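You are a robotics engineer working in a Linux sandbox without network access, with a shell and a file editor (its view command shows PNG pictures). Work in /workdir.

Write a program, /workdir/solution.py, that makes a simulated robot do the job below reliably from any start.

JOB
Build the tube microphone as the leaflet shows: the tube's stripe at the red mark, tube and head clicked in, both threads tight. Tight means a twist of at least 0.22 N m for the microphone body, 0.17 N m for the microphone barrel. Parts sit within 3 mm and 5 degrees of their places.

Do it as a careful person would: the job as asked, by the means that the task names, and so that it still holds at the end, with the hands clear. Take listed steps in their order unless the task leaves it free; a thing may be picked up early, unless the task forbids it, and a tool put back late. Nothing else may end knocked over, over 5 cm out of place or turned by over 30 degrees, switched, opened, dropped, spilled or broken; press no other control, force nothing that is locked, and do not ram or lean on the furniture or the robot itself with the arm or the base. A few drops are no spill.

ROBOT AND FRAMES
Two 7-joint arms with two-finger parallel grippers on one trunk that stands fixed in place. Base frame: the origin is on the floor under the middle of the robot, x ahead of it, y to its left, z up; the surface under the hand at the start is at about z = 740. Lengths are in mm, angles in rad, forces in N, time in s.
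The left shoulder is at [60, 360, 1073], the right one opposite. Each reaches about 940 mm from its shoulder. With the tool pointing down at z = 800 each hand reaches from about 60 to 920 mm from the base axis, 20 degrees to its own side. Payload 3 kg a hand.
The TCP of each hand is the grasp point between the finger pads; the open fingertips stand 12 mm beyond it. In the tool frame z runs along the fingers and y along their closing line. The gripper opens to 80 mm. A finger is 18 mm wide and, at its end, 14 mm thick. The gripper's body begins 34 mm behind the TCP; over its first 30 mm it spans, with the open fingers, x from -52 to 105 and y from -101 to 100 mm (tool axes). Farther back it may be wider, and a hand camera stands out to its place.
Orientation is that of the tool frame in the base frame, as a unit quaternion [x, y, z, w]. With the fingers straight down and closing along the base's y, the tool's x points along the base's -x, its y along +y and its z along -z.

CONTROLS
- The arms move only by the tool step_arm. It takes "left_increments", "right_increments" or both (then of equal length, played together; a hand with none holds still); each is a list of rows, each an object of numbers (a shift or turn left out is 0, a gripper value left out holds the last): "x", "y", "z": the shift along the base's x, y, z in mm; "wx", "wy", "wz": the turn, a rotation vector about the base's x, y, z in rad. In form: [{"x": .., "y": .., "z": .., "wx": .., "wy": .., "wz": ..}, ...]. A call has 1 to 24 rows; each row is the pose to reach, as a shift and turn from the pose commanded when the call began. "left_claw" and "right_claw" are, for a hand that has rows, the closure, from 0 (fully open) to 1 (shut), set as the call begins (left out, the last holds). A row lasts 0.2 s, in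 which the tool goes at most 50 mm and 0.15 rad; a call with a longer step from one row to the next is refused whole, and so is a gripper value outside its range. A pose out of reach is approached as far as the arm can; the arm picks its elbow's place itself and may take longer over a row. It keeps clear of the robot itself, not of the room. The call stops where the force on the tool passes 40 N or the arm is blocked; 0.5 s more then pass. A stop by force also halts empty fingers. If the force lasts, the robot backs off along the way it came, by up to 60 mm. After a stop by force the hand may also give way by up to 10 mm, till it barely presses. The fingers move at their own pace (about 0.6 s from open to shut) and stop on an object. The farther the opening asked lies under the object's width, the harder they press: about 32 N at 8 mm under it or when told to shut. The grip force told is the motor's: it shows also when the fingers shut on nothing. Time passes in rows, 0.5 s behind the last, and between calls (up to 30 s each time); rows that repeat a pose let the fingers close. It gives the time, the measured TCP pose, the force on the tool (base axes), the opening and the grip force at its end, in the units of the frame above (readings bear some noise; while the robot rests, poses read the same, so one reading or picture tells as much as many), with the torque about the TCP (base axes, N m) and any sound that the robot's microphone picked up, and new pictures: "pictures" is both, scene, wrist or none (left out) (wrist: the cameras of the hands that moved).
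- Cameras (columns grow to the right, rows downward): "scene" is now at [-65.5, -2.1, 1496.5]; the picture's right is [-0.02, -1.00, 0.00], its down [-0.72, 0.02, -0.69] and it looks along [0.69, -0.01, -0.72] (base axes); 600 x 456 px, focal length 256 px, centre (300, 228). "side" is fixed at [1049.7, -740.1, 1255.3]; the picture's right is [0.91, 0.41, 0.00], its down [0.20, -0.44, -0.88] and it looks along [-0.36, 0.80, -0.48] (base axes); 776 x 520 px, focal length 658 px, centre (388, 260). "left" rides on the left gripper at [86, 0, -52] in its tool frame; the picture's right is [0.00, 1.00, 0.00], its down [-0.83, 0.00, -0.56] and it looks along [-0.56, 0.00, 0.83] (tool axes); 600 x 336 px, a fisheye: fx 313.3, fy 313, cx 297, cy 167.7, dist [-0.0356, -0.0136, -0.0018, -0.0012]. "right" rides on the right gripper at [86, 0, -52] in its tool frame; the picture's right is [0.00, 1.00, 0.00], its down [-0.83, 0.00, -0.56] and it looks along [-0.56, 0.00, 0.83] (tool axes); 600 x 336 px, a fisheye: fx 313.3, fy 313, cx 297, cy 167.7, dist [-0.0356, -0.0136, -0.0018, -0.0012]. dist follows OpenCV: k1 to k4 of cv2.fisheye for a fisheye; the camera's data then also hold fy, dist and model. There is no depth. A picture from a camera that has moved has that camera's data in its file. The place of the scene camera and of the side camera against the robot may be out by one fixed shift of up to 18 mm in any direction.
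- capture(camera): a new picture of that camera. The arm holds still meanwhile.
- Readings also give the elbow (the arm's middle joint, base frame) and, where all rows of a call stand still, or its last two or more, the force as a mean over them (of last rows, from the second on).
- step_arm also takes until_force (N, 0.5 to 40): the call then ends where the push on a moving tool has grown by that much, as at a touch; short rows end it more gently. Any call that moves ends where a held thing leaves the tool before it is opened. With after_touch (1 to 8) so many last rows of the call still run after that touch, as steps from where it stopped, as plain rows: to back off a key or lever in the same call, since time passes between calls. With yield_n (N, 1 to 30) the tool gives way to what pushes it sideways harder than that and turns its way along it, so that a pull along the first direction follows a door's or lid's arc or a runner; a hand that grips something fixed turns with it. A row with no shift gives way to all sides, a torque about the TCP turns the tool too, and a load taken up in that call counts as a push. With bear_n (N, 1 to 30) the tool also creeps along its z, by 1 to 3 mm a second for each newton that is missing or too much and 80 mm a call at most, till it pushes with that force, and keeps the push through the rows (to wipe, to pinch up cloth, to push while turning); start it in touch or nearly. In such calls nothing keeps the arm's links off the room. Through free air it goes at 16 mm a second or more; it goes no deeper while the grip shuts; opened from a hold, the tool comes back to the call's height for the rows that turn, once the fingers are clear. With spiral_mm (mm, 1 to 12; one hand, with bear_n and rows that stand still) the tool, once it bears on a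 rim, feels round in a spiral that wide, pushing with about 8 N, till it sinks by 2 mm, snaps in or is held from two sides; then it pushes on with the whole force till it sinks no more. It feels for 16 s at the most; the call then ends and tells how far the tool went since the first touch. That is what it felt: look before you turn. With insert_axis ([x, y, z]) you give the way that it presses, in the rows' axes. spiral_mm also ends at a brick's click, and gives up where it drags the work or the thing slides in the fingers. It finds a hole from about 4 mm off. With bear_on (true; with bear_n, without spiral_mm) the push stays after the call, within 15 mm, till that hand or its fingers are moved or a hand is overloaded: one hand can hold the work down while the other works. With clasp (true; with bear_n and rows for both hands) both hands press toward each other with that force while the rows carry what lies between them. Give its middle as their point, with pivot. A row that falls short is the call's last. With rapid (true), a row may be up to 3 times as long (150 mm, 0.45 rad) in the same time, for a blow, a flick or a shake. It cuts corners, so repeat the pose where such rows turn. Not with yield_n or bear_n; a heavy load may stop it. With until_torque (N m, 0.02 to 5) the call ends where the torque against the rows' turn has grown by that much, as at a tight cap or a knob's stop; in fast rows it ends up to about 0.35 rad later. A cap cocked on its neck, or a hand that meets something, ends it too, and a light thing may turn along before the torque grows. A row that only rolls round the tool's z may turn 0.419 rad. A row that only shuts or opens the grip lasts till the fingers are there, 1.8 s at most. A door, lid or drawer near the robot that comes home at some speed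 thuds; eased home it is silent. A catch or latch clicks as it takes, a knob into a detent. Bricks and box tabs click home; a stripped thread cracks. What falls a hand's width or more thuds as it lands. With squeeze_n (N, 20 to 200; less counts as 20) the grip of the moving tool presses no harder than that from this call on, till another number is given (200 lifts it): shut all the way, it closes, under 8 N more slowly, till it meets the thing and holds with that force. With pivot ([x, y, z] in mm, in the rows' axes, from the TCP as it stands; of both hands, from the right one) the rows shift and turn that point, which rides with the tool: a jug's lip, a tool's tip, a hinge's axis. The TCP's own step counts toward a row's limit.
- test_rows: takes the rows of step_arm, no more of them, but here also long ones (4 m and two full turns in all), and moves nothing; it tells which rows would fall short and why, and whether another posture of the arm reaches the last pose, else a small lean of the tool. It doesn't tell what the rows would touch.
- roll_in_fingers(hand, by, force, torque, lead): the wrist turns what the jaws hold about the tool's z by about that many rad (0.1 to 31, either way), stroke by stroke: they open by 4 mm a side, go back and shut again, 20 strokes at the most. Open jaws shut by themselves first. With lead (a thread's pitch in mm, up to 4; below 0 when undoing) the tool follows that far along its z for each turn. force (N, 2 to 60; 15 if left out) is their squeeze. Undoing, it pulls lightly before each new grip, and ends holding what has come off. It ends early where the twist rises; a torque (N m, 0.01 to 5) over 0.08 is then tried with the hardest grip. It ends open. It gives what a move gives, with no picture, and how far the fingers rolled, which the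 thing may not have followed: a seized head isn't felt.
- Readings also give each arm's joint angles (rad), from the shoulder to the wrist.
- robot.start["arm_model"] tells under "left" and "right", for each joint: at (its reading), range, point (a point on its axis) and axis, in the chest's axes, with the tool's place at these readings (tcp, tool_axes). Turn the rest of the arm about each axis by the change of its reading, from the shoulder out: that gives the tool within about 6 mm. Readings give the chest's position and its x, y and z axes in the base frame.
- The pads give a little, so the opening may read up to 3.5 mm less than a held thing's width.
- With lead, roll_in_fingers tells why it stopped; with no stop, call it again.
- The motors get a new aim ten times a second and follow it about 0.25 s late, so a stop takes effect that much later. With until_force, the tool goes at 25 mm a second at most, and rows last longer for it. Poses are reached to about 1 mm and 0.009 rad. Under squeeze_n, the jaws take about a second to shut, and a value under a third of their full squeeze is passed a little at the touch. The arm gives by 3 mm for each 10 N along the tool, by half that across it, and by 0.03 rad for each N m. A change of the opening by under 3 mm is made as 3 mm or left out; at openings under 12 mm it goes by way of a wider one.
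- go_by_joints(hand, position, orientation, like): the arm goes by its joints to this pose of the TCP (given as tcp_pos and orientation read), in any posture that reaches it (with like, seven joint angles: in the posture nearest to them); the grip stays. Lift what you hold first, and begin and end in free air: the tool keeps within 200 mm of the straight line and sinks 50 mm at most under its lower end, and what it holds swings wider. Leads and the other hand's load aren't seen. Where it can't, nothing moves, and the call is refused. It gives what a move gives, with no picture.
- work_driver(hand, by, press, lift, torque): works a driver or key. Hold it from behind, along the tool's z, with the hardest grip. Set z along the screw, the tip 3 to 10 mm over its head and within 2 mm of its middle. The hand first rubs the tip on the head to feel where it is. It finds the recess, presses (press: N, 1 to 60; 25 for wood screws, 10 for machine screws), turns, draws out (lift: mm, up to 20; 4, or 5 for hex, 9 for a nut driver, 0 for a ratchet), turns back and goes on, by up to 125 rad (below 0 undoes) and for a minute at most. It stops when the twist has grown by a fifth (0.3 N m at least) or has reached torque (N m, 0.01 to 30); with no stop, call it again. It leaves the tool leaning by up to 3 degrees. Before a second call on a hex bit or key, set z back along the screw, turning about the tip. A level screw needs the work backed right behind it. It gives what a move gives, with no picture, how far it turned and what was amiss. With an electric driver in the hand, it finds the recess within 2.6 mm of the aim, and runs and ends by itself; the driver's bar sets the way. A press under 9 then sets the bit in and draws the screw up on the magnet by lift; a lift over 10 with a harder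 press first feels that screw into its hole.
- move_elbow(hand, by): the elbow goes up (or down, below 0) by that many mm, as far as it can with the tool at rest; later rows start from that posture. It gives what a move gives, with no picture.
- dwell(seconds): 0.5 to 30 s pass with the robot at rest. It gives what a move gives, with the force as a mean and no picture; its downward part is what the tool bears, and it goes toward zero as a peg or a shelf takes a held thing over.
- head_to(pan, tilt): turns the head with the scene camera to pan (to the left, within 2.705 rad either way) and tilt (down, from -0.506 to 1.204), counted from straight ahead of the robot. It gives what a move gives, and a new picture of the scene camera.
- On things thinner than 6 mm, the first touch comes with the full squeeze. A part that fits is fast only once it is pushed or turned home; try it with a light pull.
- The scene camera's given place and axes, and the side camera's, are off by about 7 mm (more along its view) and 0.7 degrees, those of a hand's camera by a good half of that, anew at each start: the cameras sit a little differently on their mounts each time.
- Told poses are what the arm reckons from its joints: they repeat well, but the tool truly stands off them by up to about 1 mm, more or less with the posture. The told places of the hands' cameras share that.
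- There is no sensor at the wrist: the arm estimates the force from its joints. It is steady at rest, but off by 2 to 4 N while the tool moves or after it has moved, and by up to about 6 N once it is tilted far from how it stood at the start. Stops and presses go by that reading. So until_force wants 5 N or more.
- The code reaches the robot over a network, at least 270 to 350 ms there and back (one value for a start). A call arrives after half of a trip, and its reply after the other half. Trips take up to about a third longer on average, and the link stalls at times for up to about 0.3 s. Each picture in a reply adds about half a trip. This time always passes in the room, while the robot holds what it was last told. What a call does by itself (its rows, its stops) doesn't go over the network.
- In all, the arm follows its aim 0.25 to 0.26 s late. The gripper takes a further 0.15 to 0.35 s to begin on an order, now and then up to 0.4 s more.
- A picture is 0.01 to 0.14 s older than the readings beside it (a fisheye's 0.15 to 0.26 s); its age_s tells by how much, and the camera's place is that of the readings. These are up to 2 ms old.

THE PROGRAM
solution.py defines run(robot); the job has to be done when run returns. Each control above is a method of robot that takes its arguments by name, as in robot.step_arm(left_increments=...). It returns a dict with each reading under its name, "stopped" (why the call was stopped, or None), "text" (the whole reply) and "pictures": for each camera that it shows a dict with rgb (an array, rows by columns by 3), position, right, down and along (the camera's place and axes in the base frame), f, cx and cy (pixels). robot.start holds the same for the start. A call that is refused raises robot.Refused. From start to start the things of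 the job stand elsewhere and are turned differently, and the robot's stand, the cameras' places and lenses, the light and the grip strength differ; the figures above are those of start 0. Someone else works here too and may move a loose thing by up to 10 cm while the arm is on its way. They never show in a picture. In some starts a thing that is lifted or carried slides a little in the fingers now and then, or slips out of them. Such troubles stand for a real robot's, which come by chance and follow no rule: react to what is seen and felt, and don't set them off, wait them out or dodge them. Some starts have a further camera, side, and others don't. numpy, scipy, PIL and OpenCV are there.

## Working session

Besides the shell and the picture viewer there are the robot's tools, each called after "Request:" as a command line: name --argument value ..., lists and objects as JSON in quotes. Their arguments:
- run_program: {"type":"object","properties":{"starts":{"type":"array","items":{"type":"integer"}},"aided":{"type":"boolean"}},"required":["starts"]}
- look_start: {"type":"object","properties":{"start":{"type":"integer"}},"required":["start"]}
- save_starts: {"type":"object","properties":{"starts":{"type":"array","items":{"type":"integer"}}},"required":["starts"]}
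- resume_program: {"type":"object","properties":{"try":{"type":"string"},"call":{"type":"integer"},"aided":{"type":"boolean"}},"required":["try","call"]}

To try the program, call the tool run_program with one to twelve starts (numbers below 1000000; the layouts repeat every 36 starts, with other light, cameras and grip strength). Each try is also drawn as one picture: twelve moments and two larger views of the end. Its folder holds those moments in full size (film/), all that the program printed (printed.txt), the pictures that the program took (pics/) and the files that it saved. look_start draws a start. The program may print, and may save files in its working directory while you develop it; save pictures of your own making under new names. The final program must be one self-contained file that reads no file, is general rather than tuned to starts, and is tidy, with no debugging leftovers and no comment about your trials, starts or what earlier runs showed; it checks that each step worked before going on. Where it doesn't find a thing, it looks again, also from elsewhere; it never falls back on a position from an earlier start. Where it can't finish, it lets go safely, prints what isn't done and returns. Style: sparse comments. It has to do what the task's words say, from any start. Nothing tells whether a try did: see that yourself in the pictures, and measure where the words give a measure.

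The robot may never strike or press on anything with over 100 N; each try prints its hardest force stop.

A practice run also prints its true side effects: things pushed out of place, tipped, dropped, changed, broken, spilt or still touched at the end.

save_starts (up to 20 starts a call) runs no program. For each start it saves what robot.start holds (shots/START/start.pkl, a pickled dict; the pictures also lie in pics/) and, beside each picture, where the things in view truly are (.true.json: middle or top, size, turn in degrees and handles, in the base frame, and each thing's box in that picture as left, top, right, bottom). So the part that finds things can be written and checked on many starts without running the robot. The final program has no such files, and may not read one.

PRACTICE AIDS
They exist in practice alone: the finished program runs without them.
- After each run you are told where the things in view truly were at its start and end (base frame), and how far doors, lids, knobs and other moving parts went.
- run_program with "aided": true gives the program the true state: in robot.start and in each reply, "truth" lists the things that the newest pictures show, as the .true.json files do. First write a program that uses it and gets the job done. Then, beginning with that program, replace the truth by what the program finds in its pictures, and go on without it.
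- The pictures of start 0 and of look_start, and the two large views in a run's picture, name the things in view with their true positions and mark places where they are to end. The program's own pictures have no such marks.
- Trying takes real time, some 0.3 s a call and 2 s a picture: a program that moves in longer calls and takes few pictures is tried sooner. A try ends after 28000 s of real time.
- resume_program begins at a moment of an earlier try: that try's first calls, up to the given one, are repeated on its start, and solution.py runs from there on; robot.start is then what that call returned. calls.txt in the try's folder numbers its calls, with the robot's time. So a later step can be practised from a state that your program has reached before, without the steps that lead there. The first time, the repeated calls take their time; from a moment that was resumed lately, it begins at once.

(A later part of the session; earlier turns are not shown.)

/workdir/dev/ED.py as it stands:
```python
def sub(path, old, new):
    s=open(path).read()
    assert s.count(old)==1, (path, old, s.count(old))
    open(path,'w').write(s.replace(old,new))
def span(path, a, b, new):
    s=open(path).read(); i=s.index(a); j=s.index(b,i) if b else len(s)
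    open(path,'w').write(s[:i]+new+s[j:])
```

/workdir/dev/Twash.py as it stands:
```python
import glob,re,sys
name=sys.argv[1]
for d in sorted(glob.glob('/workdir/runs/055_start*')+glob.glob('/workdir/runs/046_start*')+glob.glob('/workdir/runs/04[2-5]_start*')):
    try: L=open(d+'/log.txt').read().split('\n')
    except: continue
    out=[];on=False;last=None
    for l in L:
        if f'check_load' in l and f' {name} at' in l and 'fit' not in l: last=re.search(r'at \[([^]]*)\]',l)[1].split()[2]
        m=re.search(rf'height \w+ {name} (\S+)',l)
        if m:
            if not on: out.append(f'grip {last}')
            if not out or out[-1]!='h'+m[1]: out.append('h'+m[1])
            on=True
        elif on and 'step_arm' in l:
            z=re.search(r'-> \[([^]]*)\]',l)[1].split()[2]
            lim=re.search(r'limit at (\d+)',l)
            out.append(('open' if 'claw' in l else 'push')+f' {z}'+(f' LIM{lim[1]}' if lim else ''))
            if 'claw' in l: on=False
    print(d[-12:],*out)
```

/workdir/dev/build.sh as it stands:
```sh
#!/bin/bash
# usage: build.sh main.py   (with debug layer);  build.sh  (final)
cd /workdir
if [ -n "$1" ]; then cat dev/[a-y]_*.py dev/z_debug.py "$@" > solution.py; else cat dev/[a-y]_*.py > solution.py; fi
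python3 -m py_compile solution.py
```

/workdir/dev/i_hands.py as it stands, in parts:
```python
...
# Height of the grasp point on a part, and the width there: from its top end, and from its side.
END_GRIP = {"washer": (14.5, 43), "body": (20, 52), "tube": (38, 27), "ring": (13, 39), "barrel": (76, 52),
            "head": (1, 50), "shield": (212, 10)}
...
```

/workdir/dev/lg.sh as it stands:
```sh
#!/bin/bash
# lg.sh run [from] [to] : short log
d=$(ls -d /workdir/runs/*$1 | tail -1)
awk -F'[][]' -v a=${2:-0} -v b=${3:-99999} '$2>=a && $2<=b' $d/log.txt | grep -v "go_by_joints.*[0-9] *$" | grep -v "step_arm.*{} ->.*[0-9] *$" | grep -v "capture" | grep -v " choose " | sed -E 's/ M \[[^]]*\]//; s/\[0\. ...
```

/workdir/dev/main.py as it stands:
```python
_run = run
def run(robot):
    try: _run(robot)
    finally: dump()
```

```bash
cd /workdir/dev; for s in 325 327 328 330; do d=/workdir/runs/057_start$s; n=$(grep "limit at" $d/log.txt | head -1 | sed -E 's/\[([0-9]+)\].*/\1/'); echo == $s $n; W=200 ./lg.sh 057_start$s $((n-3)) $((n+2)) | grep -v " fit "; done; sed -i "s#glob.glob('/workdir/runs/055_start\*')+glob.glob('/workdir/runs/046_start\*')+glob.glob('/workdir/runs/04\[2-5\]_start\*')#glob.glob('/workdir/runs/'+sys.argv[2]+'_start*')#" Twash.py; python3 Twash.py washer 057; grep -h "tighten" /workdir/runs/057_start*/log.txt | cut -c1-200
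```

```text
== 325 219
[219] t509 step_arm left [ 0. 0. -25. 0. 0. 0.] {'until_force': 12} -> [493.2 207. 752.7] F [-1.1 1.1 0.1] w 55.1 0.0 stopped in row 5 (left hand): the force on the tool passed its limit at 40 N (the 
[220] t511 step_arm left {'left_claw': 0.58} -> [493.1 207.1 752.9] F [-1.2 1.1 0.3] w 33.5 4.7 stopped in row 3 (left hand): the held thing left the tool; 
[221] t512 step_arm left [ 0.1 -0.1 -0.2 0. 0. 0. ] {'left_claw': 0.58} -> [493.1 207.1 752.9] F [-1.2 1.1 0.3] w 33.5 4.1 
== 327 452
[450] t1005 step_arm right [ 0. 0. -17. 0. 0. 0.] {'until_force': 7} -> [ 621.7 -151.9 946.9] F [-0.1 0. -3.4] w 49.0 35.7 stopped in row 5 (right hand): felt; 
[450] height right head 5.8
[450] height right head 5.8
[450] height right head 5.8
[450] height right head 5.8
[451] t1010 step_arm right [ 0. 0. -15.2 0. 0. 0. ] {'until_force': 24} -> [ 623.2 -151.4 943.6] F [-2. -0.7 18.8] w 49.0 35.1 
[452] t1015 step_arm right [ 0. 0. -17.3 0. 0. 0. ] {'until_force': 31} -> [ 623.2 -151.1 939.7] F [-4.7 -1.6 -0.8] w 49.0 35.2 heard: snap stopped in row 21 (right hand): the force on the tool passed
[453] t1017 step_arm right {'right_claw': 0.19} -> [ 623.1 -151.1 939.7] F [-0.8 -1.4 -2.6] w 65.1 0.0 
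== 328 436
[434] t1049 step_arm right [ 0. 0. -17. 0. 0. 0.] {'until_force': 7} -> [720.2 55.1 946.5] F [ 2.1 2.5 -0.7] w 49.0 32.0 stopped in row 5 (right hand): felt; 
[434] height right head 6.4
[434] height right head 6.4
[434] height right head 6.4
[434] height right head 6.4
[435] t1054 step_arm right [ 0. 0. -15.2 0. 0. 0. ] {'until_force': 24} -> [720.6 54.9 943.5] F [-3.4 -3.1 15.2] w 49.0 32.6 
[436] t1059 step_arm right [ 0. 0. -17.3 0. 0. 0. ] {'until_force': 31} -> [721.1 54.9 939.8] F [-2.8 -2.4 3.3] w 49.0 32.4 heard: snap stopped in row 22 (right hand): the force on the tool passed its
[437] t1062 step_arm right {'right_claw': 0.18} -> [721. 54.8 939.8] F [ 1.1 -1.2 1.1] w 65.9 0.1 
== 330 306
[304] t715 step_arm left [ 0. 0. -17. 0. 0. 0.] {'until_force': 7} -> [642.8 70.4 946. ] F [ 1.4 -1.8 -2.8] w 48.0 33.6 stopped in row 5 (left hand): felt; 
[304] height left head 6.2
[304] height left head 6.2
[304] height left head 6.2
[304] height left head 6.2
[305] t720 step_arm left [ 0. 0. -15.2 0. 0. 0. ] {'until_force': 24} -> [644.3 70.4 943.1] F [-1.2 1.8 18.9] w 47.7 34.4 
[306] t725 step_arm left [ 0. 0. -17.3 0. 0. 0. ] {'until_force': 31} -> [644.4 70. 938.9] F [-2.1 -0.6 2.2] w 48.0 34.1 heard: snap stopped in row 22 (left hand): the force on the tool passed its lim
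[307] t727 step_arm left {'left_claw': 0.2} -> [644.3 70.1 938.9] F [ 2.1 -1.7 0.5] w 64.0 0.0 
057_start303 grip 14.41 h-0.4 push 773.6 open 773.6
057_start322 grip 14.15 h0.8 push 774.3 open 774.3
057_start323 grip 13.28 h9.2 push 774.6 h1.9 push 773.4 open 773.2
057_start324 grip 15.33 h24.2 push 798.1 h23.8 push 798. h23.7 push 773.6 h-0.7 push 773.6 open 773.6
057_start325 grip 14.2 h3.8 push 774.2 open 774.1
057_start326 grip 14.16 h24.7 push 773.5 h0.2 push 773.6 open 773.5
057_start327 grip 13.99 h25.2 push 797.9 h24.9 push 787.6 h14.6 push 773.8 h0.8 push 773.7 open 773.7
057_start328 grip 13.56 h0.4 push 773.3 open 773.3
057_start329 grip 13.03 h1.0 push 773.1 open 773.1
057_start330 grip 14.61 h0.7 push 774. open 774.1
057_start339 grip 13.37 h0.7 push 773.1 open 773.1
s/057_start5 grip 14.55 h-0.1 push 773.7 open 773.7
[217]    tighten left True [-0.17, -0.17, -0.09, -0.17, -0.08, 0.22, 0.41, 0.32]
[410]    tighten left True [-0.08, -0.09, -0.11, -0.11, -0.03, 0.23, 0.31, 0.28, 0.43, 0.5]
[92]    tighten left True [-0.06, -0.11, -0.05, -0.09, -0.13, 0.4, 0.29, 0.22, 0.32, 0.28, 0.18]
[274]    tighten right True [0.06, 0.01, 0.02, 0.02, 0.05, 0.33, 0.34, 0.35, 0.51, 0.62]
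[135]    tighten left True [0.07, 0.11, 0.1, 0.1, 0.09, 0.04, -0.03, -0.09, 0.14, 0.06, 0.67, 0.26, -0.11, 0.32, 0.47, 0.3, 0.31, 0.32, 0.49, 0.49, 0.46, 0.77]
[295]    tighten right True [0.07, 0.07, 0.02, 0.11, 0.1, 0.42, 0.34, 0.37, 0.5, 0.89]
[119]    tighten right True [-0.08, -0.05, -0.04, -0.14, -0.21, 0.45, 0.51]
[291]    tighten left True [-0.06, 0.03, -0.1, -0.09, -0.06, 0.25, 0.24, 0.31, 0.14, 0.46, 0.75]
[134]    tighten left True [0.02, -0.1, -0.04, -0.02, -0.05, 0.44, 0.26, 0.24, 0.05, -0.06, 0.5, 0.55]
[304]    tighten left True [-0.05, -0.06, -0.06, -0.11, -0.11, 0.18, 0.17, 0.21, 0.26, 0.36, 0.38, 0.5]
[106]    tighten right True [-0.07, 0.02, -0.02, 0.04, 0.06, 0.35, 0.33, 0.26, 0.14, 0.37, 0.26, 0.35, 0.51, 0.42, 0.73]
[269]    tighten left True [-0.04, -0.13, -0.11, -0.09, -0.07, 0.18, 0.15, 0.22, 0.19, 0.25, 0.46, 0.54]
[240]    tighten right True [0.09, 0.01, 0.09, 0.14, 0.06, 0.32, 0.4, 0.23, 0.49, 0.03, 0.08, 0.03, 0.13, 0.24, 0.4, 0.21, 0.48, 0.62, 0.68]
[398]    tighten right True [-0.07, 0.0, -0.08, -0.03, -0.01, 0.24, 0.29, 0.32, 0.29, 0.33, 0.34, 0.29, 0.43]
[171]    tighten right True [-0.04, 0.04, 0.02, -0.09, -0.1, 0.23, 0.37, 0.21, 0.33, 0.09, 0.37, 0.37, 0.32, 0.51]
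[373]    tighten left True [-0.03, -0.05, -0.08, 0.06, -0.05, 0.25, 0.14, 0.21, 0.48, 0.75]
[93]    tighten right True [0.37, 0.42, 0.37, 0.27, 0.23, 0.39, 0.41, 0.35, 0.59, 0.88, 0.85]
[363]    tighten left True [0.14, 0.1, 0.04, 0.01, 0.06, 0.23, 0.27, 0.35, 0.37, 0.49, 0.52, 0.57]
[91]    tighten right True [0.18, 0.15, 0.09, 0.07, 0.13, 0.54, 0.58, 0.53, 0.6]
[246]    tighten right True [0.21, 0.23, 0.29, 0.36, 0.45, 0.68, 0.76, 0.74, 0.64, 0.64, 0.91]
[216]    tighten left True [-0.09, -0.09, -0.07, -0.1, -0.05, 0.24, 0.11, 0.17, 0.28, 0.3, 0.18, 0.32, 0.33, 0.25, 0.26, 0.39]
[417]    tighten left True [-0.13, -0.1, -0.11, -0.14, -0.1, 0.18, 0.12, 0.15, 0.27, 0.56]
[99]    tighten right True [0.12, 0.04, 0.04, 0.01, 0.03, 0.28, 0.06, 0.3, 0.01, 0.38, 0.01, -0.04, 0.07, 0.15, 0.11, 0.43, 0.6, 0.8]
[305]    tighten left True [-0.03, -0.05, 0.01, 0.03, -0.05, 0.42, 0.31, 0.48, 0.51]
```

```bash
cd /workdir/dev; python3 - <<'E'
from ED import *
sub('i_hands.py','"ring": (13, 39)','"ring": (14, 39)')
E
cd /workdir; dev/build.sh dev/main.py
```

```text
(no output)
```

Request:
run_program --starts '[331,332,333,334,335,336,337,338,340,341,342,343]' --aided true

```text
start 331: the program ran to its end; ended at 843 s after 349 calls; force stops 1, the hardest at 42 N; side effects: none; picture: runs/058_start331/film.png
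truly, at the start (base frame, mm): microphone foot middle [654.0, -41.0, 762.0], turned -5.0 degrees; shock washer middle [695.0, 171.0, 747.0], turned -116.0 degrees; tube damper ring middle [578.0, 211.0, 746.0], turned 127.0 degrees; pop shield middle [590.0, 432.0, 852.0], turned 90.0 degrees; microphone body middle [598.0, -182.0, 764.0], turned -84.0 degrees; microphone tube middle [803.0, 258.0, 756.0], turned -50.0 degrees; microphone barrel middle [675.0, -285.0, 766.0], turned 127.0 degrees; capsule head middle [636.0, 360.0, 769.0], turned -1.0 degrees; drum head middle [440.0, -555.0, 809.0], turned -90.0 degrees; leaflet middle [382.0, 10.0, 873.0], turned 94.0 degrees
truly, at the end (base frame, mm): microphone foot middle [652.0, -40.0, 762.0], turned -5.0 degrees; shock washer middle [622.0, -37.0, 766.0], turned -136.0 degrees; tube damper ring middle [622.0, -37.0, 844.0], turned 57.0 degrees; pop shield middle [704.0, -46.0, 871.0], turned -4.0 degrees; microphone body middle [622.0, -38.0, 797.0], turned 14.0 degrees; microphone tube middle [622.0, -38.0, 843.0], turned 14.0 degrees; microphone barrel middle [622.0, -38.0, 851.0], turned -90.0 degrees; capsule head middle [623.0, -37.0, 928.0], turned 27.0 degrees; drum head middle [440.0, -555.0, 809.0], turned -90.0 degrees
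[349] The microphone is built.
[349] calls 349 real 1070

start 332: the program ran to its end; ended at 919 s after 397 calls; force stops 0; side effects: none; picture: runs/058_start332/film.png
truly, at the start (base frame, mm): microphone foot middle [508.0, -121.0, 762.0], turned 147.0 degrees; shock washer middle [505.0, -303.0, 747.0], turned -9.0 degrees; tube damper ring middle [750.0, -115.0, 746.0], turned 121.0 degrees; pop shield middle [710.0, -582.0, 852.0], turned -90.0 degrees; microphone body middle [590.0, 93.0, 764.0], turned -17.0 degrees; microphone tube middle [588.0, -287.0, 756.0], turned -5.0 degrees; microphone barrel middle [739.0, 8.0, 766.0], turned -12.0 degrees; capsule head middle [611.0, -478.0, 765.0], turned 167.0 degrees; leaflet middle [936.0, -252.0, 873.0], turned -87.0 degrees; drum head middle [860.0, 405.0, 809.0], turned 90.0 degrees
truly, at the end (base frame, mm): microphone foot middle [508.0, -121.0, 762.0], turned 147.0 degrees; shock washer middle [533.0, -137.0, 766.0], turned -1.0 degrees; tube damper ring middle [533.0, -137.0, 844.0], turned 72.0 degrees; pop shield middle [464.0, -93.0, 871.0], turned -32.0 degrees; microphone body middle [533.0, -137.0, 797.0], turned -167.0 degrees; microphone tube middle [533.0, -137.0, 843.0], turned -166.0 degrees; microphone barrel middle [533.0, -137.0, 851.0], turned 58.0 degrees; capsule head middle [533.0, -137.0, 928.0], turned -50.0 degrees; leaflet middle [541.0, 690.0, 873.0], turned 90.0 degrees
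[55] Trouble with the washer: the washer isn't where it was.
[397] The microphone is built.
[397] calls 397 real 1171

start 333: the program ran to its end; ended at 955 s after 411 calls; force stops 1, the hardest at 40 N; side effects: none; picture: runs/058_start333/film.png
truly, at the start (base frame, mm): microphone foot middle [768.0, 1.0, 762.0], turned -86.0 degrees; shock washer middle [677.0, -181.0, 747.0], turned 158.0 degrees; tube damper ring middle [754.0, -157.0, 746.0], turned -82.0 degrees; pop shield middle [590.0, 332.0, 852.0], turned 90.0 degrees; microphone body middle [542.0, -41.0, 764.0], turned 86.0 degrees; microphone tube middle [801.0, 160.0, 756.0], turned -35.0 degrees; microphone barrel middle [593.0, -328.0, 766.0], turned 76.0 degrees; capsule head middle [748.0, 295.0, 765.0], turned -139.0 degrees; leaflet middle [368.0, -16.0, 873.0], turned 89.0 degrees; drum head middle [440.0, -655.0, 809.0], turned -90.0 degrees
truly, at the end (base frame, mm): microphone foot middle [668.0, 30.0, 762.0], turned -92.0 degrees; shock washer middle [668.0, 60.0, 766.0], turned -158.0 degrees; tube damper ring middle [669.0, 60.0, 844.0], turned -75.0 degrees; pop shield middle [666.0, -22.0, 871.0], turned 89.0 degrees; microphone body middle [669.0, 60.0, 797.0], turned -53.0 degrees; microphone tube middle [669.0, 60.0, 843.0], turned -53.0 degrees; microphone barrel middle [669.0, 60.0, 851.0], turned -68.0 degrees; capsule head middle [670.0, 60.0, 928.0], turned -2.0 degrees; drum head middle [440.0, -655.0, 809.0], turned -90.0 degrees
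[51] Trouble with the foot: stopped in row 2 (right hand): the force on the tool passed its limit at 40 N (the readings are from after the stop); the commanded pose is now the measured one.
[411] The microphone is built.
[411] calls 411 real 1142

start 334: the program ran to its end; ended at 838 s after 357 calls; force stops 0; side effects: none; picture: runs/058_start334/film.png
truly, at the start (base frame, mm): microphone foot middle [678.0, 0.0, 762.0], turned 128.0 degrees; shock washer middle [843.0, -32.0, 747.0], turned 114.0 degrees; tube damper ring middle [790.0, 343.0, 746.0], turned 50.0 degrees; pop shield middle [640.0, 382.0, 852.0], turned 90.0 degrees; microphone body middle [776.0, -223.0, 764.0], turned -114.0 degrees; microphone tube middle [655.0, 174.0, 756.0], turned -103.0 degrees; microphone barrel middle [552.0, -282.0, 766.0], turned 172.0 degrees; capsule head middle [517.0, 353.0, 765.0], turned 129.0 degrees; leaflet middle [415.0, 30.0, 873.0], turned 88.0 degrees; drum head middle [490.0, -605.0, 809.0], turned -90.0 degrees
truly, at the end (base frame, mm): microphone foot middle [677.0, -1.0, 762.0], turned 127.0 degrees; shock washer middle [695.0, -25.0, 766.0], turned 109.0 degrees; tube damper ring middle [695.0, -25.0, 844.0], turned -6.0 degrees; pop shield middle [645.0, 41.0, 871.0], turned 127.0 degrees; microphone body middle [695.0, -25.0, 797.0], turned 105.0 degrees; microphone tube middle [695.0, -25.0, 843.0], turned 105.0 degrees; microphone barrel middle [695.0, -25.0, 851.0], turned -90.0 degrees; capsule head middle [695.0, -25.0, 928.0], turned 77.0 degrees; drum head middle [490.0, -605.0, 809.0], turned -90.0 degrees
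[357] The microphone is built.
[357] calls 357 real 1040

start 335: the program ran to its end; ended at 859 s after 364 calls; force stops 0; side effects: none; picture: runs/058_start335/film.png
truly, at the start (base frame, mm): microphone foot middle [561.0, 23.0, 762.0], turned 16.0 degrees; shock washer middle [563.0, 390.0, 747.0], turned 122.0 degrees; tube damper ring middle [429.0, -233.0, 746.0], turned 4.0 degrees; pop shield middle [710.0, -382.0, 852.0], turned -90.0 degrees; microphone body middle [743.0, -107.0, 764.0], turned 48.0 degrees; microphone tube middle [570.0, -175.0, 756.0], turned -103.0 degrees; microphone barrel middle [783.0, 238.0, 766.0], turned 54.0 degrees; capsule head middle [634.0, -312.0, 765.0], turned 100.0 degrees; leaflet middle [926.0, -75.0, 873.0], turned -96.0 degrees
truly, at the end (base frame, mm): microphone foot middle [560.0, 23.0, 762.0], turned 15.0 degrees; shock washer middle [531.0, 14.0, 766.0], turned 47.0 degrees; tube damper ring middle [531.0, 15.0, 844.0], turned 13.0 degrees; pop shield middle [610.0, 36.0, 871.0], turned 15.0 degrees; microphone body middle [531.0, 15.0, 797.0], turned -35.0 degrees; microphone tube middle [531.0, 15.0, 843.0], turned -34.0 degrees; microphone barrel middle [531.0, 15.0, 851.0], turned 85.0 degrees; capsule head middle [531.0, 15.0, 927.0], turned -92.0 degrees
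[364] The microphone is built.
[364] calls 364 real 1144

start 336: the program ran to its end; ended at 1162 s after 518 calls; force stops 3, the hardest at 45 N; side effects: none; picture: runs/058_start336/film.png
truly, at the start (base frame, mm): microphone foot middle [409.0, -155.0, 762.0], turned 91.0 degrees; shock washer middle [547.0, 39.0, 747.0], turned 56.0 degrees; tube damper ring middle [656.0, -123.0, 746.0], turned 9.0 degrees; pop shield middle [660.0, -332.0, 852.0], turned -90.0 degrees; microphone body middle [358.0, 128.0, 764.0], turned 18.0 degrees; microphone tube middle [550.0, -166.0, 756.0], turned -51.0 degrees; microphone barrel middle [617.0, 146.0, 766.0], turned -71.0 degrees; capsule head middle [597.0, -276.0, 765.0], turned -134.0 degrees
truly, at the end (base frame, mm): microphone foot middle [409.0, -156.0, 762.0], turned 91.0 degrees; shock washer middle [410.0, -186.0, 766.0], turned 59.0 degrees; tube damper ring middle [409.0, -186.0, 844.0], turned 2.0 degrees; pop shield middle [660.0, -332.0, 852.0], turned -90.0 degrees; microphone body middle [410.0, -186.0, 797.0], turned 138.0 degrees; microphone tube middle [410.0, -186.0, 843.0], turned 138.0 degrees; microphone barrel middle [410.0, -186.0, 851.0], turned -117.0 degrees; capsule head middle [630.0, 111.0, 760.0], turned -73.0 degrees
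[335] Trouble with the head: the head doesn't click in.
[363] Trouble with the head: the head doesn't click in.
[379] Trouble with the head: the fingers didn't get hold of the head.
[420] Trouble with the head: the fingers didn't get hold of the head.
[440] Trouble with the head: the fingers didn't get hold of the head.
[458] Trouble with the head: the fingers didn't get hold of the head.
[475] Trouble with the head: the fingers didn't get hold of the head.
[491] Trouble with the head: the fingers didn't get hold of the head.
[491] Stopped: the head couldn't be put in place.
[509] Stopped: the fingers didn't get hold of the head.
[518] Not fitted: head, shield.
[518] calls 518 real 1317

start 337: the program ran to its end; ended at 802 s after 334 calls; force stops 1, the hardest at 40 N; side effects: none; picture: runs/058_start337/film.png
truly, at the start (base frame, mm): microphone foot middle [634.0, 33.0, 762.0], turned 131.0 degrees; shock washer middle [456.0, -90.0, 747.0], turned 82.0 degrees; tube damper ring middle [402.0, -14.0, 746.0], turned -153.0 degrees; pop shield middle [660.0, -432.0, 852.0], turned -90.0 degrees; microphone body middle [402.0, 194.0, 764.0], turned -52.0 degrees; microphone tube middle [505.0, -341.0, 756.0], turned 142.0 degrees; microphone barrel middle [529.0, -189.0, 766.0], turned -75.0 degrees; capsule head middle [419.0, -304.0, 765.0], turned -2.0 degrees; drum head middle [810.0, 555.0, 809.0], turned 90.0 degrees; leaflet middle [868.0, -180.0, 873.0], turned -83.0 degrees
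truly, at the end (base frame, mm): microphone foot middle [633.0, 31.0, 762.0], turned 129.0 degrees; shock washer middle [651.0, 8.0, 766.0], turned 108.0 degrees; tube damper ring middle [652.0, 8.0, 844.0], turned -123.0 degrees; pop shield middle [600.0, 72.0, 871.0], turned -51.0 degrees; microphone body middle [652.0, 8.0, 797.0], turned 106.0 degrees; microphone tube middle [652.0, 8.0, 843.0], turned 105.0 degrees; microphone barrel middle [652.0, 8.0, 851.0], turned -75.0 degrees; capsule head middle [653.0, 9.0, 928.0], turned 61.0 degrees
[334] The microphone is built.
[334] calls 334 real 1017

start 338: the program ran to its end; ended at 910 s after 389 calls; force stops 0; side effects: none; picture: runs/058_start338/film.png
truly, at the start (base frame, mm): microphone foot middle [756.0, 131.0, 762.0], turned -129.0 degrees; shock washer middle [653.0, -86.0, 747.0], turned -29.0 degrees; tube damper ring middle [792.0, 362.0, 746.0], turned 92.0 degrees; pop shield middle [590.0, 482.0, 852.0], turned 90.0 degrees; microphone body middle [542.0, -38.0, 764.0], turned 56.0 degrees; microphone tube middle [568.0, 238.0, 756.0], turned -129.0 degrees; microphone barrel middle [835.0, -167.0, 766.0], turned 103.0 degrees; capsule head middle [529.0, 316.0, 770.0], turned -176.0 degrees; leaflet middle [355.0, 136.0, 873.0], turned 89.0 degrees
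truly, at the end (base frame, mm): microphone foot middle [755.0, 131.0, 762.0], turned -129.0 degrees; shock washer middle [774.0, 154.0, 766.0], turned 20.0 degrees; tube damper ring middle [773.0, 154.0, 844.0], turned 53.0 degrees; pop shield middle [722.0, 90.0, 871.0], turned 51.0 degrees; microphone body middle [774.0, 154.0, 797.0], turned 22.0 degrees; microphone tube middle [774.0, 154.0, 843.0], turned 23.0 degrees; microphone barrel middle [774.0, 154.0, 851.0], turned -98.0 degrees; capsule head middle [774.0, 154.0, 928.0], turned 68.0 degrees; drum head middle [440.0, -505.0, 809.0], turned -90.0 degrees; drum shell middle [495.0, -790.0, 790.0], turned -90.0 degrees
[36] Trouble with the washer: the washer isn't where it was.
[389] The microphone is built.
[389] calls 389 real 1092

start 340: the program ran to its end; ended at 982 s after 436 calls; force stops 0; side effects: none; picture: runs/058_start340/film.png
truly, at the start (base frame, mm): microphone foot middle [789.0, -120.0, 762.0], turned 15.0 degrees; shock washer middle [816.0, 68.0, 747.0], turned 46.0 degrees; tube damper ring middle [759.0, 326.0, 746.0], turned 134.0 degrees; pop shield middle [590.0, 382.0, 852.0], turned 90.0 degrees; microphone body middle [613.0, -126.0, 764.0], turned 97.0 degrees; microphone tube middle [739.0, 202.0, 756.0], turned -174.0 degrees; microphone barrel middle [620.0, 53.0, 766.0], turned -67.0 degrees; capsule head middle [504.0, 190.0, 765.0], turned 168.0 degrees; leaflet middle [361.0, 30.0, 873.0], turned 90.0 degrees
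truly, at the end (base frame, mm): microphone foot middle [701.0, -94.0, 762.0], turned -71.0 degrees; shock washer middle [691.0, -65.0, 766.0], turned 34.0 degrees; tube damper ring middle [691.0, -66.0, 844.0], turned 59.0 degrees; pop shield middle [718.0, -144.0, 871.0], turned -72.0 degrees; microphone body middle [692.0, -66.0, 797.0], turned 165.0 degrees; microphone tube middle [692.0, -66.0, 843.0], turned 166.0 degrees; microphone barrel middle [692.0, -66.0, 851.0], turned -60.0 degrees; capsule head middle [692.0, -66.0, 928.0], turned -98.0 degrees; drum head middle [440.0, -605.0, 809.0], turned -90.0 degrees
[436] The microphone is built.
[436] calls 436 real 1191

start 341: the program ran to its end; ended at 1060 s after 485 calls; force stops 0; side effects: none; picture: runs/058_start341/film.png
truly, at the start (base frame, mm): microphone foot middle [643.0, -24.0, 762.0], turned -119.0 degrees; shock washer middle [823.0, -27.0, 747.0], turned 22.0 degrees; tube damper ring middle [771.0, 217.0, 746.0], turned -34.0 degrees; pop shield middle [590.0, 332.0, 852.0], turned 90.0 degrees; microphone body middle [645.0, -197.0, 764.0], turned -9.0 degrees; microphone tube middle [651.0, 179.0, 756.0], turned 157.0 degrees; microphone barrel middle [758.0, -233.0, 766.0], turned -14.0 degrees; capsule head middle [442.0, 258.0, 765.0], turned 19.0 degrees; leaflet middle [402.0, -44.0, 873.0], turned 96.0 degrees; drum head middle [440.0, -655.0, 809.0], turned -90.0 degrees
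truly, at the end (base frame, mm): microphone foot middle [642.0, -23.0, 762.0], turned -119.0 degrees; shock washer middle [656.0, 4.0, 766.0], turned -69.0 degrees; tube damper ring middle [657.0, 3.0, 844.0], turned -82.0 degrees; pop shield middle [617.0, -69.0, 871.0], turned 62.0 degrees; microphone body middle [657.0, 3.0, 797.0], turned -82.0 degrees; microphone tube middle [657.0, 3.0, 843.0], turned -82.0 degrees; microphone barrel middle [657.0, 3.0, 851.0], turned -67.0 degrees; capsule head middle [657.0, 4.0, 928.0], turned 42.0 degrees; drum head middle [440.0, -655.0, 809.0], turned -90.0 degrees
[175] Trouble with the tube: the tube doesn't sit in its place.
[211] Trouble with the ring: the ring doesn't go on.
[220] Trouble with the ring: the ring doesn't go on.
[251] Trouble with the ring: the ring doesn't sit in its place.
[314] Trouble with the ring: the ring doesn't sit in its place.
[485] The microphone is built.
[485] calls 485 real 1216

start 342: the program ran to its end; ended at 893 s after 405 calls; force stops 0; side effects: none; picture: runs/058_start342/film.png
truly, at the start (base frame, mm): microphone foot middle [723.0, 24.0, 762.0], turned -8.0 degrees; shock washer middle [591.0, 183.0, 747.0], turned 82.0 degrees; tube damper ring middle [580.0, -361.0, 746.0], turned -116.0 degrees; pop shield middle [760.0, -332.0, 852.0], turned -90.0 degrees; microphone body middle [570.0, 33.0, 764.0], turned 173.0 degrees; microphone tube middle [834.0, -185.0, 756.0], turned 170.0 degrees; microphone barrel middle [620.0, 319.0, 766.0], turned -126.0 degrees; capsule head middle [689.0, -255.0, 765.0], turned 128.0 degrees
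truly, at the end (base frame, mm): microphone foot middle [703.0, -16.0, 762.0], turned -41.0 degrees; shock washer middle [680.0, 4.0, 766.0], turned 66.0 degrees; tube damper ring middle [680.0, 4.0, 844.0], turned -45.0 degrees; pop shield middle [742.0, -50.0, 871.0], turned 139.0 degrees; microphone body middle [680.0, 4.0, 797.0], turned 72.0 degrees; microphone tube middle [680.0, 4.0, 843.0], turned 73.0 degrees; microphone barrel middle [680.0, 4.0, 851.0], turned 71.0 degrees; capsule head middle [680.0, 4.0, 927.0], turned 19.0 degrees
[216] Trouble with the ring: the ring doesn't sit in its place.
[405] The microphone is built.
[405] calls 405 real 1115

start 343: the program ran to its end; ended at 930 s after 411 calls; force stops 0; side effects: none; picture: runs/058_start343/film.png
truly, at the start (base frame, mm): microphone foot middle [734.0, 15.0, 762.0], turned -19.0 degrees; shock washer middle [525.0, -123.0, 747.0], turned 51.0 degrees; tube damper ring middle [526.0, 432.0, 746.0], turned -74.0 degrees; pop shield middle [590.0, 482.0, 852.0], turned 90.0 degrees; microphone body middle [584.0, -15.0, 764.0], turned 137.0 degrees; microphone tube middle [534.0, 216.0, 756.0], turned -125.0 degrees; microphone barrel middle [858.0, -148.0, 766.0], turned -5.0 degrees; capsule head middle [738.0, 317.0, 765.0], turned -179.0 degrees; leaflet middle [361.0, 130.0, 873.0], turned 90.0 degrees; drum head middle [440.0, -505.0, 809.0], turned -90.0 degrees
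truly, at the end (base frame, mm): microphone foot middle [735.0, 58.0, 762.0], turned 15.0 degrees; shock washer middle [705.0, 50.0, 766.0], turned 66.0 degrees; tube damper ring middle [706.0, 50.0, 844.0], turned -142.0 degrees; pop shield middle [785.0, 72.0, 871.0], turned 15.0 degrees; microphone body middle [706.0, 51.0, 797.0], turned -22.0 degrees; microphone tube middle [706.0, 51.0, 843.0], turned -22.0 degrees; microphone barrel middle [706.0, 51.0, 851.0], turned 68.0 degrees; capsule head middle [707.0, 51.0, 928.0], turned 50.0 degrees; drum head middle [440.0, -505.0, 809.0], turned -90.0 degrees; drum shell middle [495.0, -790.0, 790.0], turned -90.0 degrees
[411] The microphone is built.
[411] calls 411 real 1131
```

```bash
cd /workdir/dev; W=250 ./lg.sh 058_start336 300 425
```

```text
[304] fit head held_in 0.46 at [633.99 94.97 898.37] moved [ 0.83 -1.87 -4.25] [-0. -4.97 -0. ]
[306] fit head held_in 0.60 at [633.91 94.57 898.63] moved [ 0.67 -1.6 -4.62] [ 0. -5.89 0. ]
[309] t760 step_arm left [ 7.59 -13.77 -19.43 0. 0. 0. ] {'until_force': 12} -> [633. 94.1 900.2] F [ 0.7 -0.5 -1. ] w 67.1 0.0 
[310] t762 step_arm left {'left_claw': 0.53} -> [632.8 94.4 900.2] F [-0.2 -0.7 -1. ] w 49.1 33.8 
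[311] t764 step_arm right {'right_claw': 0.0} -> [643.2 74.8 877.7] F [ 1.5 -2.1 -1.2] w 80.0 0.0 
[312] hand_over right 
[313] fit head check_load 0.44 at [634.35 94.1 894.27] moved [ 2.51 -0. 3.68] [-0. -0. 0.]
[313] check_load left head at [-2.51 -0. 4.68] z [ 0. -0. -1.] TRUE head [633.0, 93.0, 890.0] yaw -62.0 tilt 49 z [848.0, 932.0]
[315] fit head held_in 0.34 at [629.73 88.39 897.7 ] moved [ 3.62 -2.56 -1.04] [ 0. -4.35 0. ]
[315] fit head held_in 0.24 at [636.95 96.16 890.54] moved [-1.35 4.58 2.38] [ 0. 3.38 -0. ]
[315] fit head held_in 0.26 at [637.14 94.98 890.23] moved [-1.92 3.91 2.92] [ 0. 2.95 -0. ]
[315] fit head held_in 0.27 at [637.57 95.39 890.57] moved [-3.54 3.81 2.34] [-0. -2.59 0. ]
[315] fit head held_in 0.35 at [629.13 86.85 897.73] moved [ 6.9 -3.41 -0.99] [ 0. 3.13 -0. ]
[315] fit head held_in 0.46 at [628.71 87.88 897.65] moved [ 5.74 -2.5 -1.43] [ 0. 2.97 -0. ]
[315] fit head held_in 0.34 at [629.73 88.39 897.7 ] moved [ 3.62 -2.56 -1.04] [ 0. -4.35 0. ]
[315] fit head held_in 0.39 at [626.52 89.18 898.25] moved [ 5.18 -1.19 -2.29] [ 0. 1.47 -0. ]
[315] fit head held_in 0.40 at [627.16 88.12 897.52] moved [ 4.38 -1.68 -0.18] [-0. -0.17 0. ]
[315] fit head held_in 0.34 at [626.68 91.45 894.13] moved [2.63 2.9 1.33] [ 0. -3.02 0. ]
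[315] fit head held_in 0.28 at [628.37 90.84 900.12] moved [ 1.05 -1.92 -1.47] [ 0. -1.05 -0. ]
[315] fit head held_in 0.27 at [626.16 91.12 899.66] moved [ 2.67 -0.62 -0.89] [ 0. 0.72 -0. ]
[315] fit head held_in 0.34 at [629.73 88.39 897.7 ] moved [ 3.62 -2.56 -1.04] [ 0. -4.35 0. ]
[324] fit head check_load 0.41 at [ 414.29 -188.02 980.19] moved [-3.91 -0.01 1.68] [-0. 0. -0.]
[324] check_load left head at [ 1.26 -0.02 6.65] z [ 0.08 -0. -1. ] TRUE head [410.0, -182.0, 978.0] yaw -60.0 tilt 5 z [941.0, 1016.0]
[324] fit group <lambda> 0.73 at [ 409.71 -155.83 740.06] moved [0.76 0.89 0.06] [-0. -0. -0.22]
[324] sight_work [ 409.71 -155.83 740.06] hd 91 tilt 0 TRUE foot [409.0, -156.0, 762.0] yaw 91.0 tilt 0 z [740.0, 785.0]
[326] fit head check_load 0.44 at [ 410.22 -185.65 962.68] moved [-0.89 0. 0.77] [0. 0. 0.]
[326] check_load left head at [ 2.09 -0.01 7.49] z [ 0.08 0. -1. ] TRUE head [405.0, -179.0, 962.0] yaw -60.0 tilt 5 z [924.0, 999.0]
[326] fit group <lambda> 0.75 at [ 409.61 -156.14 740.04] moved [-0.31 0.11 0.04] [-0. -0. -0.01]
[326] sight_work [ 409.61 -156.14 740.04] hd 91 tilt 0 TRUE foot [409.0, -156.0, 762.0] yaw 91.0 tilt 0 z [740.0, 785.0]
[328] fit head check_load 0.45 at [ 410.43 -185.54 956.86] moved [-0.29 -0.03 0.35] [-0. -0. 0.]
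[328] check_load left head at [ 2.35 -0.04 7.86] z [ 0.08 -0. -1. ] TRUE head [405.0, -179.0, 956.0] yaw -60.0 tilt 5 z [919.0, 994.0]
[328] fit group <lambda> 0.76 at [ 409.59 -155.73 740.02] moved [0.42 0.01 0.02] [-0. -0. -0.01]
[328] sight_work [ 409.59 -155.73 740.02] hd 91 tilt 0 TRUE foot [409.0, -156.0, 762.0] yaw 91.0 tilt 0 z [740.0, 785.0]
[330] t798 step_arm left [ 0. 0. -17. 0. 0. 0.] {'until_force': 7} -> [ 407.9 -183.1 947.6] F [-1. -0.6 -2. ] w 49.1 33.9 
[330] height left head -1.9
[330] height left head -1.9
[330] height left head -1.9
[330] height left head -1.9
[331] t803 step_arm left [ 0. 0. -15.2 0. 0. 0. ] {'until_force': 24} -> [ 408.8 -184.3 946.5] F [-1.2 -0.8 -0.5] w 49.1 34.1 stopped in row 20 (left hand): felt; 
[332] t808 step_arm left [ 0. 0. -17.3 0. 0. 0. ] {'until_force': 31} -> [ 409.6 -185.8 946.1] F [-4.1 0.6 29. ] w 49.1 34.2 
[333] t812 step_arm left [ 0. 0. -19.1 0. 0. 0. ] {'until_force': 37} -> [ 410. -186.1 939.6] F [-0.8 -1.4 1.4] w 48.8 34.4 stopped in row 12 (left hand): the force on the tool passed its limit at 42 N (the readings are from after the stop); 
[334] t814 step_arm left [ 0. 0. -20. 0. 0. 0.] {'until_force': 40} -> [ 410.5 -187.4 939.6] F [-5.4 8.3 36.3] w 48.4 33.9 
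[335] PRINT Trouble with the head: the head doesn't click in.
[339] t826 step_arm right {'right_claw': 0.51} -> [ 399.9 -519.8 1130.2] F [-1.3 -1.4 0.1] w 39.4 0.1 
[340] fit head check_load 0.30 at [630.75 98.88 856.02] moved [ 1.46 -0.06 2.53] [0. 0. 0.]
[340] check_load left head at [ 2.35 -0.04 7.86] z [ 0.08 -0. -1. ] TRUE head [629.0, 111.0, 856.0] yaw -89.0 tilt 41 z [813.0, 900.0]
[345] fit head held_in 0.29 at [633.49 103.94 860.18] moved [ 0.88 -1.15 -3.08] [ 0. -1.38 -0. ]
[345] fit head held_in 0.36 at [640.29 105.23 860.91] moved [-0.82 -0.63 1.46] [0. 0.25 0. ]
[345] fit head held_in 0.34 at [636.36 106.68 865.04] moved [ 2.65 -2.25 -4.13] [-0. 0.35 0. ]
[345] fit head held_in 0.31 at [637.51 106.33 864.18] moved [ 0.7 -1.95 -4.7 ] [ 0. -3.9 -0. ]
[345] fit head held_in 0.30 at [635.18 105.09 865.12] moved [ 1.96 -3.51 -5.83] [ 0. -0.78 0. ]
[345] fit head held_in 0.29 at [633.45 103.82 858.77] moved [ 2.37 -0.31 -1.2 ] [ 0. 1.68 -0. ]
[345] fit head held_in 0.29 at [633.49 103.94 860.18] moved [ 0.88 -1.15 -3.08] [ 0. -1.38 -0. ]
[345] fit head held_in 0.26 at [633.65 102.89 856.5 ] moved [-0.89 0.47 -0.04] [-0. -0.56 -0. ]
[345] fit head held_in 0.24 at [632.2 103.14 859.72] moved [-1.06 -1.46 -2.74] [ 0. 0.78 -0. ]
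[345] fit head held_in 0.26 at [632.13 103.39 859.85] moved [-2.61 -1.35 -2.78] [-0. 2.57 -0. ]
[345] fit head held_in 0.28 at [632.21 103.71 859.61] moved [-4.23 -0.95 -2.27] [-0. -3.46 0. ]
[345] fit head held_in 0.26 at [621.84 103.56 860.3 ] moved [ 4.73 -1.55 -1.78] [ 0. -0.88 0. ]
[345] fit head held_in 0.29 at [633.49 103.94 860.18] moved [ 0.88 -1.15 -3.08] [ 0. -1.38 -0. ]
[352] fit head check_load 0.31 at [ 411.36 -184.85 978.52] moved [-0.45 0. 3.28] [ 0. -0. 0.]
[352] check_load left head at [ 2.35 -0.04 7.86] z [ 0.1 -0. -1. ] TRUE head [400.0, -186.0, 989.0] yaw 1.0 tilt 5 z [951.0, 1027.0]
[352] fit group <lambda> 0.56 at [ 409.05 -156.33 739.94] moved [-0.6 0.54 -0.06] [-0. -0. -0.22]
[352] sight_work [ 409.05 -156.33 739.94] hd 91 tilt 0 TRUE foot [409.0, -156.0, 762.0] yaw 91.0 tilt 0 z [740.0, 785.0]
[354] fit head check_load 0.32 at [ 409.2 -185.21 960.88] moved [-0.13 -0.06 3.3 ] [0. 0. 0.]
[354] check_load left head at [ 2.35 -0.04 7.86] z [ 0.1 -0. -1. ] TRUE head [398.0, -186.0, 971.0] yaw 1.0 tilt 5 z [933.0, 1009.0]
[354] fit group <lambda> 0.57 at [ 409.15 -156.37 739.97] moved [-0.04 -0.09 -0.03] [-0. -0. -0.12]
[354] sight_work [ 409.15 -156.37 739.97] hd 91 tilt 0 TRUE foot [409.0, -156.0, 762.0] yaw 91.0 tilt 0 z [740.0, 785.0]
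[356] fit head check_load 0.28 at [ 406.63 -185.36 955.76] moved [2.9 0.08 1.35] [-0. 0. -0.]
[356] check_load left head at [ 2.35 -0.04 7.86] z [ 0.1 -0. -1. ] TRUE head [398.0, -186.0, 964.0] yaw 1.0 tilt 5 z [926.0, 1002.0]
[356] fit group <lambda> 0.56 at [ 409.28 -156.9 739.98] moved [-0.54 -0.12 -0.02] [-0. -0. -0.03]
[356] sight_work [ 409.28 -156.9 739.98] hd 90 tilt 0 TRUE foot [409.0, -156.0, 762.0] yaw 91.0 tilt 0 z [740.0, 785.0]
[358] t861 step_arm left [ 0. 0. -17. 0. 0. 0.] {'until_force': 7} -> [ 406.6 -186.9 947.3] F [-2. 0.6 -0.9] w 48.0 34.1 
[358] height left head -2.2
[358] height left head -2.2
[358] height left head -2.2
[358] height left head -2.2
[359] t866 step_arm left [ 0. 0. -15.2 0. 0. 0. ] {'until_force': 24} -> [ 406.6 -186.8 939.4] F [-4.2 4.7 13.8] w 48.0 33.6 
[360] t870 step_arm left [ 0. 0. -17.3 0. 0. 0. ] {'until_force': 31} -> [ 407.7 -186.7 939.5] F [-1.3 1.6 0.9] w 48.0 33.5 stopped in row 17 (left hand): the force on the tool passed its limit at 41 N (the readings are from after the stop); 
[361] t876 step_arm left [ 0. 0. -19.1 0. 0. 0. ] {'until_force': 37} -> [ 407.4 -187.7 939.2] F [-2.4 0.6 0. ] w 48.0 33.3 stopped in row 24 (left hand): felt; 
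[362] t878 step_arm left [ 0. 0. -20. 0. 0. 0.] {'until_force': 40} -> [ 409.4 -188. 939.2] F [-2.1 1.9 2.5] w 48.0 34.2 stopped in row 7 (left hand): the force on the tool passed its limit at 45 N (the readings are from after the stop); 
[363] PRINT Trouble with the head: the head doesn't click in.
[366] fit head check_load 0.29 at [631.15 -1.23 858.39] moved [-0.49 -0.03 1. ] [ 0. -0. 0.]
[366] check_load left head at [ 2.35 -0.04 7.86] z [ 0.1 -0. -1. ] TRUE head [629.0, 12.0, 857.0] yaw -89.0 tilt 40 z [813.0, 901.0]
[371] fit head held_in 0.28 at [628.96 0.8 861.79] moved [-1.06 -2.23 -2.92] [ 0. -0.83 0. ]
[373] fit head held_in 0.40 at [629.79 -0.01 860.54] moved [-0.91 -1.39 -1.44] [-0. 0.7 -0. ]
[376] t903 step_arm right [ -0.07 17.92 -17.43 0. 0. 0. ] {'until_force': 12} -> [629.4 -21.7 837.9] F [ 1.5 -2.5 -2.4] w 39.4 0.3 
[377] t905 step_arm right {'right_claw': 0.86} -> [628.9 -22.1 837.9] F [-1.3 -2.6 -2.4] w 11.3 0.7 
[378] t907 step_arm right {'right_claw': 0.51} -> [629.6 -22.1 837.8] F [ 0.7 -1.6 -2.3] w 39.8 0.1 
[379] PRINT Trouble with the head: the fingers didn't get hold of the head.
[408] fit head check_load 0.26 at [631.44 97.81 858.68] moved [-1.35 -0.05 1.28] [0. 0. 0.]
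[408] check_load left head at [ 2.35 -0.04 7.86] z [ 0.1 -0. -1. ] TRUE head [629.0, 112.0, 857.0] yaw -89.0 tilt 39 z [812.0, 901.0]
[412] fit head held_in 0.33 at [629.57 100.26 861.99] moved [-1.54 -1.91 -2.83] [-0. -1.9 0. ]
[414] fit head held_in 0.34 at [629.66 99.98 860.61] moved [-0.89 -1.82 -1.59] [-0. -0.8 0. ]
[417] t980 step_arm right [ 0.06 17.48 -17.87 0. 0. 0. ] {'until_force': 12} -> [630.4 77.9 838.1] F [ 0.9 -0.8 -1.6] w 39.8 0.0 
[418] t982 step_arm right {'right_claw': 0.86} -> [629. 78.2 838.2] F [-2.4 -0.3 -1.3] w 10.9 1.8 
[419] t983 step_arm right {'right_claw': 0.5} -> [630.1 77.6 838.2] F [-1.1 -0.7 -1.7] w 40.2 0.0 
[420] PRINT Trouble with the head: the fingers didn't get hold of the head.
```

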